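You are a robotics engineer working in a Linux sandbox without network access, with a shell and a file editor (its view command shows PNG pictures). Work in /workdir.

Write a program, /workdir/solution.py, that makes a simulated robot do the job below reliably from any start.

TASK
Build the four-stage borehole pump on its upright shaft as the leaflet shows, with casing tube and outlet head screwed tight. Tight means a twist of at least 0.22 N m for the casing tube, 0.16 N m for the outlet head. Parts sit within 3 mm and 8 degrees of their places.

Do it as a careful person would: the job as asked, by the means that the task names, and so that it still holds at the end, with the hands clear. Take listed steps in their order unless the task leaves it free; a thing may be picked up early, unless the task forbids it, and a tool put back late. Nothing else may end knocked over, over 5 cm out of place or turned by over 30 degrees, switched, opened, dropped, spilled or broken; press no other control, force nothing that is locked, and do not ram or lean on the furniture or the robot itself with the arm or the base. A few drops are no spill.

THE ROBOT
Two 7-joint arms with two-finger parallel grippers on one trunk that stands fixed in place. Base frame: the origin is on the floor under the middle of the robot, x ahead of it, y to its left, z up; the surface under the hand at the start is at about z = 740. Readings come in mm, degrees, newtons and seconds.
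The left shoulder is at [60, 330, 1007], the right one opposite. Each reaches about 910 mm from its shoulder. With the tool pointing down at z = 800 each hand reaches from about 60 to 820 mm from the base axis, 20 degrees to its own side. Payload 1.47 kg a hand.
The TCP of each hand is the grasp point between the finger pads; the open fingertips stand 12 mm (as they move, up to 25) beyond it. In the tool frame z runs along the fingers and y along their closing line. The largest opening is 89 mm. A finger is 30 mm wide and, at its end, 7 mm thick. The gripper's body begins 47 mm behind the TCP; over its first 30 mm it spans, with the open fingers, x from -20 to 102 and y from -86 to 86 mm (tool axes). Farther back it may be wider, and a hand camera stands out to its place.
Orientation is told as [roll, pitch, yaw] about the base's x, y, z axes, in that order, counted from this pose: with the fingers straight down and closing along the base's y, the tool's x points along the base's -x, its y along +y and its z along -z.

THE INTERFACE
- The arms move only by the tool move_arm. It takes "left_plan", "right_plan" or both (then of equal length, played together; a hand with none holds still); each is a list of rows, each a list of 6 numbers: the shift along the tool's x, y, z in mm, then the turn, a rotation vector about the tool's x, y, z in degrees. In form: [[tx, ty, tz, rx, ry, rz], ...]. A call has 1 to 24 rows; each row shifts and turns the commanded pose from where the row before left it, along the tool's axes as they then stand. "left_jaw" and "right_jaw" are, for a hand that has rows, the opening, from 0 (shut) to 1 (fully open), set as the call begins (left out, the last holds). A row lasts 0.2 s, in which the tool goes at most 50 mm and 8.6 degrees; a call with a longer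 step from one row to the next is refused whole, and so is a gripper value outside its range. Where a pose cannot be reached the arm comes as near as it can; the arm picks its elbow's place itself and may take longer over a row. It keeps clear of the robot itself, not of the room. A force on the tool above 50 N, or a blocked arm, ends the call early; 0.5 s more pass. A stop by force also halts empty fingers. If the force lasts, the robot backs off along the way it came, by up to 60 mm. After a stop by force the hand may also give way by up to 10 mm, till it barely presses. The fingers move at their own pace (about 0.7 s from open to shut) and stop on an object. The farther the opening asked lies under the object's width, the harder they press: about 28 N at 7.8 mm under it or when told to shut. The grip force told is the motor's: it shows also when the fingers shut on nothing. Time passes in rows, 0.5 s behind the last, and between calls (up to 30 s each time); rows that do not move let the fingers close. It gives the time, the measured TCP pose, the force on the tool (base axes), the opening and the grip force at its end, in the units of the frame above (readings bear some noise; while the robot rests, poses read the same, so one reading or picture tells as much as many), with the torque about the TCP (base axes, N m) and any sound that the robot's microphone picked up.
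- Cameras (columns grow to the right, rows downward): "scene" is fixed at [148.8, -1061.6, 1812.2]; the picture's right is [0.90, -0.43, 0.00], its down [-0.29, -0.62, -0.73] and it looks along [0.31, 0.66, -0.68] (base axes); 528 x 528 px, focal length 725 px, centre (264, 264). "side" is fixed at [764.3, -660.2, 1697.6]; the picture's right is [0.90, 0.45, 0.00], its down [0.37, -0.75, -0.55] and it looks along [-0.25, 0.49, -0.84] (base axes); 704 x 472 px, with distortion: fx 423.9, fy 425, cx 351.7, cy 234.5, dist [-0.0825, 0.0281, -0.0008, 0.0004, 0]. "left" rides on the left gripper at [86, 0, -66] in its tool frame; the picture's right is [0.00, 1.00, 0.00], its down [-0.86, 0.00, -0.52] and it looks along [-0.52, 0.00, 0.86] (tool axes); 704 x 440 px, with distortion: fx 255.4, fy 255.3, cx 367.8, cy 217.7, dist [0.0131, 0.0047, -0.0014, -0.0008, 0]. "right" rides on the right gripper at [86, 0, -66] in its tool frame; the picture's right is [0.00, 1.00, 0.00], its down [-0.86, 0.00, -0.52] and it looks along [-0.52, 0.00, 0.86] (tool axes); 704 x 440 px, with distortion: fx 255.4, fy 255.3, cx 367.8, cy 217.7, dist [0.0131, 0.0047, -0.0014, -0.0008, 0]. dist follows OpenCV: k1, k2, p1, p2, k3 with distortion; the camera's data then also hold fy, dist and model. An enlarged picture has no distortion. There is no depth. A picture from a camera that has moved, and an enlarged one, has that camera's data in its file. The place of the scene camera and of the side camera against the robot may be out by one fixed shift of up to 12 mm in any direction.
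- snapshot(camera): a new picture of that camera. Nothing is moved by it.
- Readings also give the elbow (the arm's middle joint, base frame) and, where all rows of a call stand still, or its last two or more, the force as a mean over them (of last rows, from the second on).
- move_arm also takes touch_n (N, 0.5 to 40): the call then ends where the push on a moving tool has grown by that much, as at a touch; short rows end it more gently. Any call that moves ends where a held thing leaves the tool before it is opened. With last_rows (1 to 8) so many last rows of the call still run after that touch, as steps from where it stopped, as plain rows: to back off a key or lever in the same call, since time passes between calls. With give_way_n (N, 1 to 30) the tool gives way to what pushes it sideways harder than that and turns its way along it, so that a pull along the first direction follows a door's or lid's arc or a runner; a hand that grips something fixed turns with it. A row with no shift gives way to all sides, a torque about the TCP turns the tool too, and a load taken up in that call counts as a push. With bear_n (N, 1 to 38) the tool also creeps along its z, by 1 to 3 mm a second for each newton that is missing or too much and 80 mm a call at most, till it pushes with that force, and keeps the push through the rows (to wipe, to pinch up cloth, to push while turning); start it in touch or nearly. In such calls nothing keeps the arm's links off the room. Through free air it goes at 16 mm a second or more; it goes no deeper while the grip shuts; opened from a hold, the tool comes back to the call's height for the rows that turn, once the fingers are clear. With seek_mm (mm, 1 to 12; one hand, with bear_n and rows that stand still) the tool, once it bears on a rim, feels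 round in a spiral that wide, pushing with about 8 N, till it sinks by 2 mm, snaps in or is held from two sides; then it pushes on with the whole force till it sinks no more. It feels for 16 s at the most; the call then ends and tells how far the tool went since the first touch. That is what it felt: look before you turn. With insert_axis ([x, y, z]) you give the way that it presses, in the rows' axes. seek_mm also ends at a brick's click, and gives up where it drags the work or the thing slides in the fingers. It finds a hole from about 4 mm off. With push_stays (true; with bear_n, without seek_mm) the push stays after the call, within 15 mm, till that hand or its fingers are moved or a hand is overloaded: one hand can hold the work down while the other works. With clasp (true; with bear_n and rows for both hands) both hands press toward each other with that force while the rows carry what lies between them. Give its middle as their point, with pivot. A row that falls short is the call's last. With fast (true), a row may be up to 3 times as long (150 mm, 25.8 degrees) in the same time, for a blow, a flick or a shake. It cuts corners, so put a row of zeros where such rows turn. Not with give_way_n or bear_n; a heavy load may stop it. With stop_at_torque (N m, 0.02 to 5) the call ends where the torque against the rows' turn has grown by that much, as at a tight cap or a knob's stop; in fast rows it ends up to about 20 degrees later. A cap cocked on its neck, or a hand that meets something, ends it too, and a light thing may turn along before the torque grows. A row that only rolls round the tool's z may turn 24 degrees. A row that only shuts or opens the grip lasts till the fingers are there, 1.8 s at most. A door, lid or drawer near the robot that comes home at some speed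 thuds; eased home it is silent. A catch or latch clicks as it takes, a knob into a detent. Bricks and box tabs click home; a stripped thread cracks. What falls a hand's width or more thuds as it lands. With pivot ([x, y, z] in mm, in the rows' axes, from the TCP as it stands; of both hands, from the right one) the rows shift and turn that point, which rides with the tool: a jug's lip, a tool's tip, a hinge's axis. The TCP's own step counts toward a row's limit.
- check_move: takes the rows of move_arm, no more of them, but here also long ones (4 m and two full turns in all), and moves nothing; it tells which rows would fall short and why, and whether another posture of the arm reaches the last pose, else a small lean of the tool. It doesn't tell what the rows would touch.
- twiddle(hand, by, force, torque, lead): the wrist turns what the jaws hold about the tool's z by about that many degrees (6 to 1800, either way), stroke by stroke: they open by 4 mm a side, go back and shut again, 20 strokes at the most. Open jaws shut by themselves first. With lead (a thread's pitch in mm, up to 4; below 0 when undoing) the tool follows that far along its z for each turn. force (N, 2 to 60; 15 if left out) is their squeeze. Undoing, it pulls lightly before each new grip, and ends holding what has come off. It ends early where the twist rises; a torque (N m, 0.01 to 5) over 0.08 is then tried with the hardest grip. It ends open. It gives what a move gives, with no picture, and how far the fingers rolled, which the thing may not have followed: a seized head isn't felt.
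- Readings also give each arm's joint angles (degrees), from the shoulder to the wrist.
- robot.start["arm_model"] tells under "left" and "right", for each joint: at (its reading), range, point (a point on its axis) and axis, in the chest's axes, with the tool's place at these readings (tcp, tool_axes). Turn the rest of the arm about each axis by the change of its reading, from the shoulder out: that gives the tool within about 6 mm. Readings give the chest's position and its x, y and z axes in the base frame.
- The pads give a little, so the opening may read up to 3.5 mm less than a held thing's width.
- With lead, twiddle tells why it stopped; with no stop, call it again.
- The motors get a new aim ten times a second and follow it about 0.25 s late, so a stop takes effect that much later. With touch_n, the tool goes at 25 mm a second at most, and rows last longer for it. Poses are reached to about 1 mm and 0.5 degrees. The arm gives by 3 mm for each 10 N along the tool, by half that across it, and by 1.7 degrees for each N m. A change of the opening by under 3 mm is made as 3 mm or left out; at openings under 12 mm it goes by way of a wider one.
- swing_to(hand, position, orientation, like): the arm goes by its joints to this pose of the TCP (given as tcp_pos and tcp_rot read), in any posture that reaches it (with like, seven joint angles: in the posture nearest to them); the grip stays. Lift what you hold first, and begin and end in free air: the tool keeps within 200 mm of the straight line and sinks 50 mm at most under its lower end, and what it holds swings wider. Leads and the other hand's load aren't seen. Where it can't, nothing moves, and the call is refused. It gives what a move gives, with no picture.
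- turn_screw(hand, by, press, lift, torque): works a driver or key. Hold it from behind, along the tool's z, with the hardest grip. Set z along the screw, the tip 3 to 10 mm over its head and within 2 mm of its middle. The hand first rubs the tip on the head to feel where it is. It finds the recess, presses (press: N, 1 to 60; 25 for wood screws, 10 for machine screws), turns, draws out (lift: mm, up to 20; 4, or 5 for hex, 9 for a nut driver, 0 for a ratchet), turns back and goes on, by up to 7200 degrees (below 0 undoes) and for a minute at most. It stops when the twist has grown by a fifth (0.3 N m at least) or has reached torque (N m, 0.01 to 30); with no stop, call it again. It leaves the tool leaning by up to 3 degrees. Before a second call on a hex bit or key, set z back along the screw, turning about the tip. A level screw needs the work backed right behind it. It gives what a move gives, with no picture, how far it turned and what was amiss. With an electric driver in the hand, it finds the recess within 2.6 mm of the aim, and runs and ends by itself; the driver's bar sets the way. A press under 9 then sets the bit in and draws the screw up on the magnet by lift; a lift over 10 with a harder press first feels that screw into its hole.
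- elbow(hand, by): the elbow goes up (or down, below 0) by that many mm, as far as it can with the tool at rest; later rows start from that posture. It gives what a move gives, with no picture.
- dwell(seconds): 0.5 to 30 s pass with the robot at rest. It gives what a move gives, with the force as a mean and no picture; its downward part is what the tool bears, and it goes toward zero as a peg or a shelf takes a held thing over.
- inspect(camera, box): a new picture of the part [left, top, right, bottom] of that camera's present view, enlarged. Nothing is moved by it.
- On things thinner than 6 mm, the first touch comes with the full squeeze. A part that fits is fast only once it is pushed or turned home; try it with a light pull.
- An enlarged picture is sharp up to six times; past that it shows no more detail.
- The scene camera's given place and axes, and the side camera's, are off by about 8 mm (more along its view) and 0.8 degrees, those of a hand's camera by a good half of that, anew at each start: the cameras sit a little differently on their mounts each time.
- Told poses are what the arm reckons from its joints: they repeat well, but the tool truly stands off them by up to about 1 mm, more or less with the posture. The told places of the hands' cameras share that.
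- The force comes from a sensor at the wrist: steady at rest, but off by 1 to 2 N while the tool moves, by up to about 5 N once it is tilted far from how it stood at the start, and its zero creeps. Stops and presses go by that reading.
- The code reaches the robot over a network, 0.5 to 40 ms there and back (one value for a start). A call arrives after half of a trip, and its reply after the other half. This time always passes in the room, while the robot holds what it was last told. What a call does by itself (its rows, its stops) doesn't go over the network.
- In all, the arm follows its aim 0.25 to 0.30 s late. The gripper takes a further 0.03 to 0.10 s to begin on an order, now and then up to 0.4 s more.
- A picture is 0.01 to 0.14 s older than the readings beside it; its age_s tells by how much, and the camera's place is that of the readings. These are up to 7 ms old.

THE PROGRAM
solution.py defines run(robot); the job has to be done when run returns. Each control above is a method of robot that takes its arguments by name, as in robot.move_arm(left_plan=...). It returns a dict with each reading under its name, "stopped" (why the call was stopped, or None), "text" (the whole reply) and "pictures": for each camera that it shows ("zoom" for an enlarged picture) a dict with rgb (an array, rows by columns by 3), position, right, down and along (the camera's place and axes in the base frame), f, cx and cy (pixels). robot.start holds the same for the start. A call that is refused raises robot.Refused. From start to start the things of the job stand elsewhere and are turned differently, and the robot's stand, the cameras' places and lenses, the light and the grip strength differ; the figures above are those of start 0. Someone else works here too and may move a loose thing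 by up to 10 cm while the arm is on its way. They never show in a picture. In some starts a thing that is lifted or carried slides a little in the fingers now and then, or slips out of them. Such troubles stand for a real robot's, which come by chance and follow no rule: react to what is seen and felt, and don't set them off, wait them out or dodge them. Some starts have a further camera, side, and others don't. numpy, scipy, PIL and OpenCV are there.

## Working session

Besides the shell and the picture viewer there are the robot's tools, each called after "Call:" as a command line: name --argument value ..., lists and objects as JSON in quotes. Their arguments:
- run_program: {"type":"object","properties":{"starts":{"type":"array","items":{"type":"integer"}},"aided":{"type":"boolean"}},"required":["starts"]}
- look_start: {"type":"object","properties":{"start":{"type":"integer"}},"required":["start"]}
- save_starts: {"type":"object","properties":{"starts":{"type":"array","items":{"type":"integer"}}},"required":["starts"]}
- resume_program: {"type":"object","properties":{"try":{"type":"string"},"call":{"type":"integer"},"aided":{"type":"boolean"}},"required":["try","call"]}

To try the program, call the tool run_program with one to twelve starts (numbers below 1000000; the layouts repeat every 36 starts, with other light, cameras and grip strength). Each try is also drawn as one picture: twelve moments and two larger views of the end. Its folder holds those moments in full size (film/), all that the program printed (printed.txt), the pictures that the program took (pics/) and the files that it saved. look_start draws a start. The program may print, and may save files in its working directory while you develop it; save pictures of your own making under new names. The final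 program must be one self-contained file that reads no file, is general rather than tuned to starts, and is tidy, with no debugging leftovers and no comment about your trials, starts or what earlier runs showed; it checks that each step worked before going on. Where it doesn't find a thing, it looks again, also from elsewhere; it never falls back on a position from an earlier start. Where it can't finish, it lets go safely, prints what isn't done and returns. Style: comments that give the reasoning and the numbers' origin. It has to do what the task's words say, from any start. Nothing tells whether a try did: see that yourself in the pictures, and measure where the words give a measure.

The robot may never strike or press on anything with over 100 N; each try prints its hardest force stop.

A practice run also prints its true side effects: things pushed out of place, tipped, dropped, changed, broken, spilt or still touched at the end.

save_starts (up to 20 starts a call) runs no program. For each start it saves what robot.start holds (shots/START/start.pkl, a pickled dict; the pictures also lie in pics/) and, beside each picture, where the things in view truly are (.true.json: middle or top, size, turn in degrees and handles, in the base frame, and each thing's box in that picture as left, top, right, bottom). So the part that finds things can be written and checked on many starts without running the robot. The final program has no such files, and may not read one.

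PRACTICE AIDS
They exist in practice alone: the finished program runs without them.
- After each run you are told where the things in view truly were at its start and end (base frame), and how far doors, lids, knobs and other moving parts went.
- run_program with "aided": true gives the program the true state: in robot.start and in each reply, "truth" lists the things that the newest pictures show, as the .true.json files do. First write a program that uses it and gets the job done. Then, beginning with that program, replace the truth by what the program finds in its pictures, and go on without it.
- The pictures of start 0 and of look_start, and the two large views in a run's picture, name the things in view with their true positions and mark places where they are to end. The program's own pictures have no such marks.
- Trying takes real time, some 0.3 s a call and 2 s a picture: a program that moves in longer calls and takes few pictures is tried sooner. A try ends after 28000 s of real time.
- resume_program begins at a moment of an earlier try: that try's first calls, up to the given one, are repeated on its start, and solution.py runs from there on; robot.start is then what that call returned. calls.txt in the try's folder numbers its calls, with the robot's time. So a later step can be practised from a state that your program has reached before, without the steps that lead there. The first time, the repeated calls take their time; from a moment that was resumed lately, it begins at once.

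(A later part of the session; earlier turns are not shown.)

```bash
cd /workdir; ls runs/076_start125 runs/076_start125/film; ls runs/076_start125/pics | tail -8; cat mont.py; for d in runs/076_*; do echo == $d; cat $d/printed.txt | tail -12; done
```

```text
runs/076_start125:
calls.txt
film
film.png
pics
printed.txt
solution.py

runs/076_start125/film:
00_0s.png
01_30s.png
02_81s.png
03_111s.png
04_163s.png
05_207s.png
06_264s.png
07_331s.png
08_415s.png
09_548s.png
10_715s.png
11_880s.png
506_zoom.json
506_zoom.png
510_zoom.json
510_zoom.png
511_zoom.json
511_zoom.png
517_zoom.json
517_zoom.png
import sys,glob,cv2,numpy as np
# usage: mont.py cols width files...
cols=int(sys.argv[1]);w=int(sys.argv[2]);fs=sys.argv[3:]
ims=[]
for f in fs:
    i=cv2.imread(f);i=cv2.resize(i,(w,int(i.shape[0]*w/i.shape[1])),interpolation=cv2.INTER_AREA)
    cv2.putText(i,f.split('/')[-1][:-4],(3,14),0,.5,(0,255,255),1);ims.append(i)
h=max(i.shape[0] for i in ims)
ims=[np.pad(i,((0,h-i.shape[0]),(0,0),(0,0))) for i in ims]
while len(ims)%cols: ims.append(ims[0]*0)
cv2.imwrite('/workdir/v/a.png',np.vstack([np.hstack(ims[i:i+cols]) for i in range(0,len(ims),cols)]))
== runs/076_start125
fit the strainer ring: it is not where it was
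fit the outlet head: it slipped out of the fingers
The pump is built; casing tube and outlet head are tight.
== runs/076_start128
fit the stage impeller: it is not where it was
The pump is built; casing tube and outlet head are tight.
== runs/076_start129
fit the strainer ring: it is not where it was
The pump is built; casing tube and outlet head are tight.
== runs/076_start133
The pump is built; casing tube and outlet head are tight.
== runs/076_start134
fit the strainer ring: it slipped out of the fingers
fit the casing tube: it slipped out of the fingers
The head finds no thread, so the tube is upside down
fit the outlet head: it slipped out of the fingers
The pump is built; casing tube and outlet head are tight.
== runs/076_start135
The pump is built; casing tube and outlet head are tight.
== runs/076_start136
The pump is built; casing tube and outlet head are tight.
== runs/076_start137
fit the stage cup: it is not where it was
The head finds no thread, so the tube is upside down
fit the outlet head: it slipped out of the fingers
The pump is built; casing tube and outlet head are tight.
== runs/076_start138
fit the stage cup: it is not where it was
The pump is built; casing tube and outlet head are tight.
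== runs/076_start139
The pump is built; casing tube and outlet head are tight.
== runs/076_start140
The head finds no thread, so the tube is upside down
The pump is built; casing tube and outlet head are tight.
== runs/076_start141
The pump is built; casing tube and outlet head are tight.
```

```bash
cd /workdir; sed -n 1,420p solution.py
```

```text
"""Builds the four-stage borehole pump.

The hands' cameras are calibrated on the grain of the bench, which is then mapped. Each part is
picked up with leaning fingers, so that the hand's camera looks straight down on it; the part and
the shaft are measured from one pose, and the part is taken down till it touches at the height
that it should have. The casing tube is first stood on end. Tube and head are screwed down from
above to a torque. The tube's ends look alike, but only one takes the head; if the head finds no
thread, the tube is taken off and turned over.

After any setback the hands are cleared, the bench is mapped anew and the step is tried again. A
part that has fallen over is stood up first, and one that has not gone home is taken off again.

Lengths are in mm and angles in degrees; places are in the robot's base frame.
"""
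import itertools
from collections import Counter
from dataclasses import dataclass, field, replace
from functools import cached_property

import cv2
import numpy as np
from scipy.ndimage import maximum_filter
from scipy.optimize import least_squares
from scipy.spatial.distance import cdist
from scipy.spatial.transform import Rotation

BENCH = 740.0       # height of the bench top, from the task
UP = np.array([0.0, 0.0, 1.0])


class Setback(Exception):
    """A step has gone wrong, but may work when tried again."""


# ------------------------------------------------------------------ geometry

def unit(vector):
    return vector / np.linalg.norm(vector, axis=-1, keepdims=True)


def wrap(angle, period=360.0):
    return (angle + period / 2) % period - period / 2


def level(heading):
    """Horizontal unit vector at this angle from the base's x axis."""
    a = np.radians(heading)
    return np.stack([np.cos(a), np.sin(a), np.zeros_like(a)], -1)


def bearing(vector):
    return np.degrees(np.arctan2(vector[..., 1], vector[..., 0]))


def turn(rotation_vector):
    """Rotation matrix of a rotation vector in degrees."""
    return Rotation.from_rotvec(np.asarray(rotation_vector, float), degrees=True).as_matrix()


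def turn_of(matrix):
    return Rotation.from_matrix(matrix).as_rotvec(degrees=True)


def attitude(heading, lean):
    """Tool axes (as columns) with level closing line and the fingers leaning from straight
    down towards the heading. The hand's camera is then on the heading's side, on top."""
    ahead, t = level(heading), np.radians(np.asarray(lean, float))[..., None]
    x, z = ahead * np.cos(t) + UP * np.sin(t), ahead * np.sin(t) - UP * np.cos(t)
    return np.stack([x, np.cross(z, x), z], -1)


def at_height(point, z):
    return np.array([point[0], point[1], z], float)


# --------------------------------------------------------------------- parts

# Colours as ranges of lightness, red over green and blue over green, as logarithms against the
# wood's. They are read off pictures, and are wide enough for both lit and shaded faces.
WOOD = (-1.0, 0.35), (-0.13, 0.13), (-0.13, 0.15)
BLUE = (-0.6, 0.6), (-1.2, -0.25), (0.25, 1.0)
RED = (-0.7, 0.5), (0.2, 1.3), (-0.3, 0.3)
GREEN = (-0.5, 0.6), (-1.6, -0.35), (-0.7, -0.05)
BRASS = (-0.7, 0.9), (-0.2, 0.35), (-1.0, -0.07)
WHITE = (0.25, 1.2), (-0.25, 0.05), (-0.06, 0.25)
IVORY = (0.25, 1.2), (-0.25, 0.05), (-0.2, 0.25)
GREY = (-0.1, 0.9), (-0.25, 0.05), (0.0, 0.25)
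BLACK = (-1.8, -0.1), (-0.25, 0.0), (0.04, 0.25)
GLOSSY_BLACK = (-1.8, 0.2), (-0.25, 0.05), (0.0, 0.25)
SHADE = (-2.5, 0.1), (-0.25, 0.3), (-0.7, 0.25)
SLATE = (-0.7, 0.4), (-0.5, -0.1), (0.1, 0.4)
STEEL = (0.15, 1.5), (-0.3, 0.0), (0.0, 0.3)
THIN_STEEL = (-0.3, 1.5), (-0.3, 0.02), (0.02, 0.3)


@dataclass(frozen=True, eq=False)
class Kind:
    """A kind of round part. Measures are in mm, from pictures; heights count from its foot."""
    name: str
    profile: tuple      # corners (radius, height) of the convex shape that wraps it, from its foot up
    rings: tuple        # round edges (radius, height) that show from above, the clearest first
    bands: tuple        # (radius, height, colour) of places that tell it from the other kinds
    width: float = 0    # across the wall by which it is held for fitting
    low: float = 0      # the lowest that a finger's corner then comes
    side: tuple = ()    # its colour when it has fallen over
    underside: tuple = ()       # round edges that show when it stands on its head, if they are others

    @cached_property
    def radius(self):
        return max(radius for radius, _ in self.profile)

    @cached_property
    def height(self):
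        return self.profile[-1][1]

    def core(self):
        """A height that it fills however it lies, so that all views agree on the colour there."""
        return 1.3 * min(self.radius, self.height / 2)

    def ends_alike(self):
        return len(self.profile) == 2

    def wall(self):
        """The heights between which it is widest."""
        return np.array([height for radius, height in self.profile if radius == self.radius])

    def reach(self, cosine):
        """How far it reaches from its middle in a direction at this cosine to its axis."""
        sine = np.sqrt(max(1 - cosine ** 2, 0))
        return max(radius * sine + (height - self.height / 2) * cosine for radius, height in self.profile)

    def toppled(self, heading):
        """Its axis when it has fallen over: it then lies on the last stretch of its profile."""
        wider, higher = np.subtract(self.profile[-1], self.profile[-2])
        return unit(higher * level(heading) + wider * UP)


STRAINER = Kind("strainer ring", ((29.5, 0), (29.5, 26)), ((28.2, 26), (29.6, 26)),
                ((28.85, 26, THIN_STEEL), (18, 0, SHADE)), 59, 15, STEEL)
SPACER = Kind("thrust spacer", ((8.3, 0), (8.3, 12)), ((6.2, 11.5), (8.3, 11.5)),
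              ((7.3, 11.5, BRASS), (2, 6, SHADE)), 16.5, 2.5, BRASS)
CUP = Kind("stage cup", ((22, 0), (27, 3), (27, 15.5)), ((24.1, 15), (27, 15), (9.5, 3)),
           ((25.5, 15, GLOSSY_BLACK),), 54, 4.5, BLACK, ((27, 12.2), (23.8, 12.2), (22, 15), (11.7, 15)))
IMPELLER = Kind("stage impeller", ((5.6, 0), (21.5, 0), (21.5, 8), (8.2, 21)), ((21.5, 7.7), (12, 8), (5.4, 21)),
                ((15, 8, WHITE), (19.5, 8, WHITE)), 16.5, 11, IVORY)
DIFFUSER = Kind("stage diffuser", ((22, 0), (27, 3), (27, 11.5)), ((24, 11.3), (27, 11.3), (8.9, 3.8)),
                ((25.5, 11.3, BLUE),), 54, 4, BLUE, ((27, 8), (23.7, 8), (21.9, 11), (10.8, 11), (9, 8)))
SLEEVE = Kind("bearing sleeve", ((8.1, 0), (8.1, 11)), ((6, 11), (8.1, 11)),
              ((7, 11, WHITE), (2, 6, SHADE)), 16, 2.5, WHITE)
SPIDER = Kind("bearing spider", ((22, 0), (27, 3), (27, 18.5)), ((24, 18.5), (27, 18.5), (12.5, 14), (8.6, 14)),
              ((25.5, 18.5, RED),), 54, 5, RED, ((27, 15), (23.7, 15), (21, 17.5), (12.5, 16)))
SEAT = Kind("valve seat", ((22, 0), (27, 3), (27, 12.5)), ((23.8, 12.5), (27, 12.5), (19, 10.5), (11.8, 7.5)),
            ((25.5, 12.5, GREY), (15, 9, GREY)), 54, 4, STEEL,
            ((27, 9.5), (23.8, 9.5), (21.9, 12.5), (13.6, 12.5), (11.8, 9.5)))
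POPPET = Kind("poppet", ((10.5, 0), (17.5, 7), (17.5, 8.5), (6, 21)), ((17.5, 8.5), (5.1, 21)),
              ((12, 8.5, GREEN),), 12, 12, GREEN)
HEAD = Kind("outlet head", ((26.2, 0), (29.8, 7), (29.8, 17), (21, 43)), ((12.8, 43), (20, 43), (24.3, 21), (29.8, 17)),
            ((20, 43, BRASS), (5, 40, SHADE)), 42, 27, BRASS, ((19.7, 42.5), (26.1, 42.5), (29.6, 35), (13.1, 22)))
TUBE = Kind("casing tube", ((30, 0), (30, 138)), ((28.5, 138), (30, 138)), ((29.2, 138, THIN_STEEL),), 59.5, 108, STEEL)
BASE = Kind("pump base", ((62, 0), (62, 60)), ((24, 60), (26.5, 60)), ((15, 48, BRASS), (50, 8, SLATE)))

# The shaft is a hexagon with a tapered tip; the impellers' bores are hexagons, too. These measures,
# and those of the plate and the leaflet, are also taken from pictures.
SHAFT_TOP, SHAFT_RADIUS = 157.0, 6.0
TIP_APOTHEM, BORE_APOTHEM = 2.65, 5.35
PLATE_WIDTH, PLATE_HEIGHT = 120.0, 5.0
LEAFLET_WIDTH, LEAFLET_HEIGHT, LEAFLET_LEAN = 420.0, 270.0, 30.0

# The leaflet's steps, with the height above the bench at which each part's foot comes to rest, as
# measured by touch; a stage is 22 mm high. Tube and head rest on their threads there.
STEPS = [(STRAINER, 22.0), (SPACER, 48.0),
         *((kind, first + 22 * stage) for stage in range(4)
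           for kind, first in ((CUP, 57.2), (IMPELLER, 60.0), (DIFFUSER, 69.8))),
         (SLEEVE, 147.4), (SPIDER, 144.5), (SEAT, 160.3), (POPPET, 164.0), (TUBE, 51.6), (HEAD, 178.6)]
TIGHT = {TUBE: 0.22, HEAD: 0.16}              # N m, from the task
THREAD_LEAD, THREAD_TRAVEL = 1.5, 4.3         # both threads go down by this much in just under three turns


@dataclass(eq=False)
class Thing:
    """A part on the bench."""
    kind: Kind
    foot: np.ndarray                          # the point under its middle
    axis: np.ndarray = field(default_factory=UP.copy)     # the way that its own top faces
    score: float = 1.0
    sure: bool = False                        # whether it is known which end of the axis is the top

    def upright(self):
        return self.axis[2] > 0.9

    def lies(self):
        return abs(self.axis[2]) < 0.9

    def middle(self):
        return self.foot + self.kind.reach(-self.axis[2]) * UP

    def top(self):
        return self.middle()[2] + self.kind.reach(self.axis[2]) - BENCH

    def length(self):
        """As seen from above, along the way that its axis heads."""
        return 2 * max(self.kind.reach(sign * np.hypot(*self.axis[:2])) for sign in (1, -1))

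    def extent(self):
        return max(self.kind.radius, self.length() / 2)

    def rings(self):
        return self.kind.rings if self.upright() or not self.kind.underside else self.kind.underside

    def focus(self):
        """The point at which a picture of it is aimed."""
        return self.middle() if self.lies() else self.foot + self.rings()[0][1] * UP


# ------------------------------------------------------------------ pictures

class View:
    """An enlarged, and so undistorted, picture with its camera.

    `mount` corrects the camera's told place (mm) and axes (degrees). `wood` is the bench's
    colour to this camera: colours are judged against it, which takes out light and colour cast."""

    def __init__(self, picture, mount, wood):
        self.rgb = picture["rgb"]
        self.tone = np.log((self.rgb + 10.0) / (wood + 10.0)).astype(np.float32)
        self.size = np.array(self.rgb.shape[1::-1])
        self.told_place = np.array(picture["position"], float)
        axes = np.array([picture["right"], picture["down"], picture["along"]], float).T
        self.told_axes = Rotation.from_matrix(axes).as_matrix()
        # The told centre counts from the corner of a pixel, array indices from its middle.
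        self.lens = np.array([[picture["f"], 0, picture["cx"] - 0.5],
                              [0, picture["f"], picture["cy"] - 0.5], [0, 0, 1]])
        self.slopes = edge_tensor(self.tone)
        self.correct(mount)

    def correct(self, mount):
        self.place = self.told_place + self.told_axes @ mount[:3]
        self.axes = self.told_axes @ turn(mount[3:6])

    def project(self, points):
        local = (np.asarray(points, float) - self.place) @ self.axes @ self.lens.T
        return local[..., :2] / np.maximum(local[..., 2:], 1e-3)

    def on_plane(self, pixels, z):
        rays = np.c_[pixels, np.ones(len(pixels))] @ np.linalg.inv(self.lens).T @ self.axes.T
        return self.place + rays * ((z - self.place[2]) / rays[:, 2:])

    def shows(self, points, margin=2):
        pixels = self.project(points)
        return ((pixels > margin) & (pixels < self.size - 1 - margin)).all(-1)

    def pixel_size(self, point):
        """Millimetres to a pixel at that point."""
        return (point - self.place) @ self.axes[:, 2] / self.lens[0, 0]

    def plan(self, corner, shape, z, scale=1.0):
        """The level plane at height z redrawn as a map (columns along x, rows along y, `scale`
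        mm to a pixel), and the part of that map which the picture covers."""
        steps = np.column_stack([[scale, 0, 0], [0, scale, 0], at_height(corner, z) - self.place])
        matrix, flags = self.lens @ self.axes.T @ steps, cv2.INTER_LINEAR | cv2.WARP_INVERSE_MAP
        shrink = scale * self.lens[0, 0] / (self.place[2] - z)
        tone = cv2.GaussianBlur(self.tone, (0, 0), shrink / 2.5) if shrink > 1.5 else self.tone
        size = (int(shape[0]), int(shape[1]))
        seen = cv2.warpPerspective(np.full(tone.shape[:2], 255, np.uint8), matrix, size, flags=flags)
        return cv2.warpPerspective(tone, matrix, size, flags=flags, borderMode=cv2.BORDER_REPLICATE), seen == 255


def edge_tensor(tone):
    """For each pixel the squared slope of the colours: as a vector at twice the slope's angle,
    so that dark-to-light and light-to-dark edges are alike, and as its whole size."""
    # The wood's grain and shadows are mostly in lightness, so changes of hue weigh more.
    smooth = cv2.GaussianBlur(colour(tone) * np.float32([1.5, 2, 2]), (0, 0), 0.8)
    dx, dy = (cv2.Sobel(smooth, cv2.CV_32F, *order, scale=1 / 8) for order in ((1, 0), (0, 1)))
    xx, yy, xy = (cv2.transform(product, np.ones((1, 3))) for product in (dx * dx, dy * dy, dx * dy))
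    return cv2.GaussianBlur(np.dstack([xx - yy, 2 * xy, xx + yy]), (0, 0), 0.6)


def sample(image, pixels):
    """Bilinear values of an image at an array of pixels."""
    flat = pixels.reshape(-1, pixels.shape[-2], 2).astype(np.float32)
    values = cv2.remap(image, flat, None, cv2.INTER_LINEAR, borderMode=cv2.BORDER_REPLICATE)
    return values.reshape(pixels.shape[:-1] + image.shape[2:])


def colour(tone):
    """Lightness, red over green and blue over green of a tone, all as logarithms against wood."""
    return np.stack([tone.mean(-1), tone[..., 0] - tone[..., 1], tone[..., 2] - tone[..., 1]], -1)


def is_wood(tone):
    return (np.abs(colour(cv2.GaussianBlur(tone, (0, 0), 1.5))) < [0.5, 0.1, 0.14]).all(-1)


# --------------------------------------------------------------- calibration

# Corners of what is mapped: the bench within reach, and the robot's own dark stand, which is
# level with the bench and so near to it that a part can roll across.
FIELD = np.array([[-130.0, -700.0], [960.0, 620.0]])
STAND_WIDTH = 930.0
BENCH_FRONT = 250.0     # the bench's front edge is no farther ahead than this


def match_grain(views, search):
    """Pixels that show the same speck of wood in two views, as (view, view, pixels, pixels)."""
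    half, scale = 12, 0.8                     # patches of 20 mm
    reach = half + int(search / scale)
    maps, pairs = [], []
    for view in views:
        tone, seen = view.plan(FIELD[0], (FIELD[1] - FIELD[0]) / scale, BENCH, scale)
        grain = cv2.GaussianBlur(tone.mean(2), (0, 0), 1) - cv2.GaussianBlur(tone.mean(2), (0, 0), 5)
        bare = cv2.erode((is_wood(tone) & seen).astype(np.uint8), np.ones((2 * half + 7,) * 2), borderValue=0)
        bare[:reach] = bare[-reach:] = bare[:, :reach] = bare[:, -reach:] = 0
        maps.append((grain, bare))
    for a, b in itertools.combinations(range(len(views)), 2):
        specks = cv2.goodFeaturesToTrack(maps[a][0], 60, 0.05, half, mask=maps[a][1] & maps[b][1], blockSize=9)
        found = []
        for x, y in np.reshape([] if specks is None else specks, (-1, 2)).astype(int):
            likeness = cv2.matchTemplate(maps[b][0][y - reach:y + reach + 1, x - reach:x + reach + 1],
                                         maps[a][0][y - half:y + half + 1, x - half:x + half + 1],
                                         cv2.TM_CCOEFF_NORMED)
            _, best, _, (u, v) = cv2.minMaxLoc(likeness)
            if best > 0.8 and 0 < min(u, v) and max(u, v) < len(likeness) - 1:
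                offset = summit(likeness[v - 1:v + 2, u - 1:u + 2])
                if np.abs(offset).max() < 1:
                    found.append([[x, y], np.array([x + u, y + v]) + half - reach + offset])
        if len(found) > 3:
            points = np.insert(FIELD[0] + scale * np.array(found), 2, BENCH, -1)
            pairs.append((views[a], views[b], views[a].project(points[:, 0]), views[b].project(points[:, 1])))
    return pairs


def summit(w):
    """Where the paraboloid through 3 by 3 values has its top, from their middle."""
    twist = (w[2, 2] + w[0, 0] - w[0, 2] - w[2, 0]) / 4
    bend = np.array([[w[1, 2] + w[1, 0] - 2 * w[1, 1], twist], [twist, w[2, 1] + w[0, 1] - 2 * w[1, 1]]])
    return -np.linalg.pinv(bend) @ [w[1, 2] - w[1, 0], w[2, 1] - w[0, 1]] / 2


def find_mount(views):
    """The camera's error on its mount: the one at which views from different headings and leans
    agree on where the wood's specks are. The views are corrected by it. Also returns the median
    disagreement that is left, in mm."""
    def misses(mount):
        for view in views:
            view.correct(mount)
        apart = [(a.on_plane(in_a, BENCH) - b.on_plane(in_b, BENCH))[:, :2].ravel() for a, b, in_a, in_b in pairs]
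        return np.concatenate(apart + [mount / [50, 50, 50, 5, 5, 5]])

    mount = np.zeros(6)
    for search in (20, 4):                    # the told mount can put a speck 15 mm off
        pairs = match_grain(views, search)
        mount = least_squares(misses, mount, loss="soft_l1", f_scale=0.3).x
    left = np.abs(misses(mount))
    return mount, np.median(left) if len(left) > 200 else np.inf


# ------------------------------------------------- fitting outlines to edges

FAINT_EDGE = 0.05       # slope of the log colours per pixel at which an edge counts half


def on_edges(view, points, onward, slopes, power=1.0):
    """How well curves lie on edges that run their way, per point. `onward` is each point moved
    a little along its curve. With power 1 any clear edge counts as 1, whatever its contrast;
    with a lower power strong edges count more, which makes the best place stand out sharper."""
    pixels = view.project(points)
    dx, dy = np.moveaxis(unit(view.project(onward) - pixels + 1e-9), -1, 0)
    slope = sample(slopes, pixels)
    across = slope[..., 0] * (dy * dy - dx * dx) - slope[..., 1] * 2 * dx * dy
    inside = ((pixels > 1) & (pixels < view.size - 2)).all(-1)
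    return inside * across / (slope[..., 2] + FAINT_EDGE ** 2) ** power


def fit(views, outline, start, reach, rounds=4):
    """The values at which outline(values, view) lies best on the views' edges, and a score of
    up to 1. It searches a grid within `reach` of the start (the first value is in mm), then
    ever finer ones; edges are widened to suit each grid, so that none falls between its points."""
    best, step = np.array(start, float), np.array(reach, float) / 3
    grid = np.array(list(itertools.product(*[range(-3, 4) if size else [0] for size in step])))
    for _ in range(rounds):
        values, total = best + grid * step, 0
        for view in views:
            points, onward = outline(values, view)
            blur = 0.4 * step[0] / view.pixel_size(points[len(grid) // 2].mean(0))
            slopes = cv2.GaussianBlur(view.slopes, (0, 0), blur) if blur > 0.5 else view.slopes
            total = total + on_edges(view, points, onward, slopes, 0.75).mean(-1)
        best, step = values[np.argmax(total)], step / 3
    curves = [(view, *outline(best[None], view)) for view in views]
    # Several views may each show a piece of it, as long as they make up a whole.
    shown = max(sum(view.shows(points).mean() for view, points, _ in curves), 1)
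    return best, sum(on_edges(*curve, curve[0].slopes).mean() for curve in curves) / shown


def circle(radius, height, count=48):
    return radius * level(np.arange(count) * 360 / count) + height * UP


def round_outline(rings):
    """Outline of level circles (radius, height) round an upright axis; values: its foot."""
    return arcs_outline(np.vstack([circle(radius, height) for radius, height in rings]))


def arcs_outline(shape):
    """The same for any points on such circles."""
    return lambda feet, view: (feet[:, None] + shape, feet[:, None] + shape @ turn(UP).T)


def held_outline(kind, across):
    """The arcs of a part that show between fingers which close along `across`."""
    shape = np.vstack([circle(radius, height, 96) for radius, height in kind.rings])
    return arcs_outline(shape[np.abs(shape @ across) < kind.width / 2 - 1])


def polygon_outline(sides, apothem):
    """Outline of a level regular polygon; values: its middle and the heading of one of its flats."""
    along = np.tile(np.linspace(-0.8, 0.8, 9), sides)[:, None] * apothem * np.tan(np.pi / sides)

    def outline(values, view):
        normals = values[:, 3:] + np.repeat(np.arange(sides) * 360 / sides, 9)
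        points = values[:, None, :3] + apothem * level(normals) + along * level(normals + 90)
```

```bash
cd /workdir; fs=""; for d in runs/076_*; do f=$(ls $d/pics/*zoom.png | sort -t/ -k4 -n | tail -1); cp $f /tmp/$(basename $d).png; fs="$fs /tmp/$(basename $d).png"; done; python mont.py 4 400 $fs; cp v/a.png v/b.png; fs=""; for d in runs/076_*; do cp $d/film/11_*.png /tmp/e$(basename $d).png;  fs="$fs /tmp/e$(basename $d).png"; done; python mont.py 4 450 $fs
```

```text
(no output)
```

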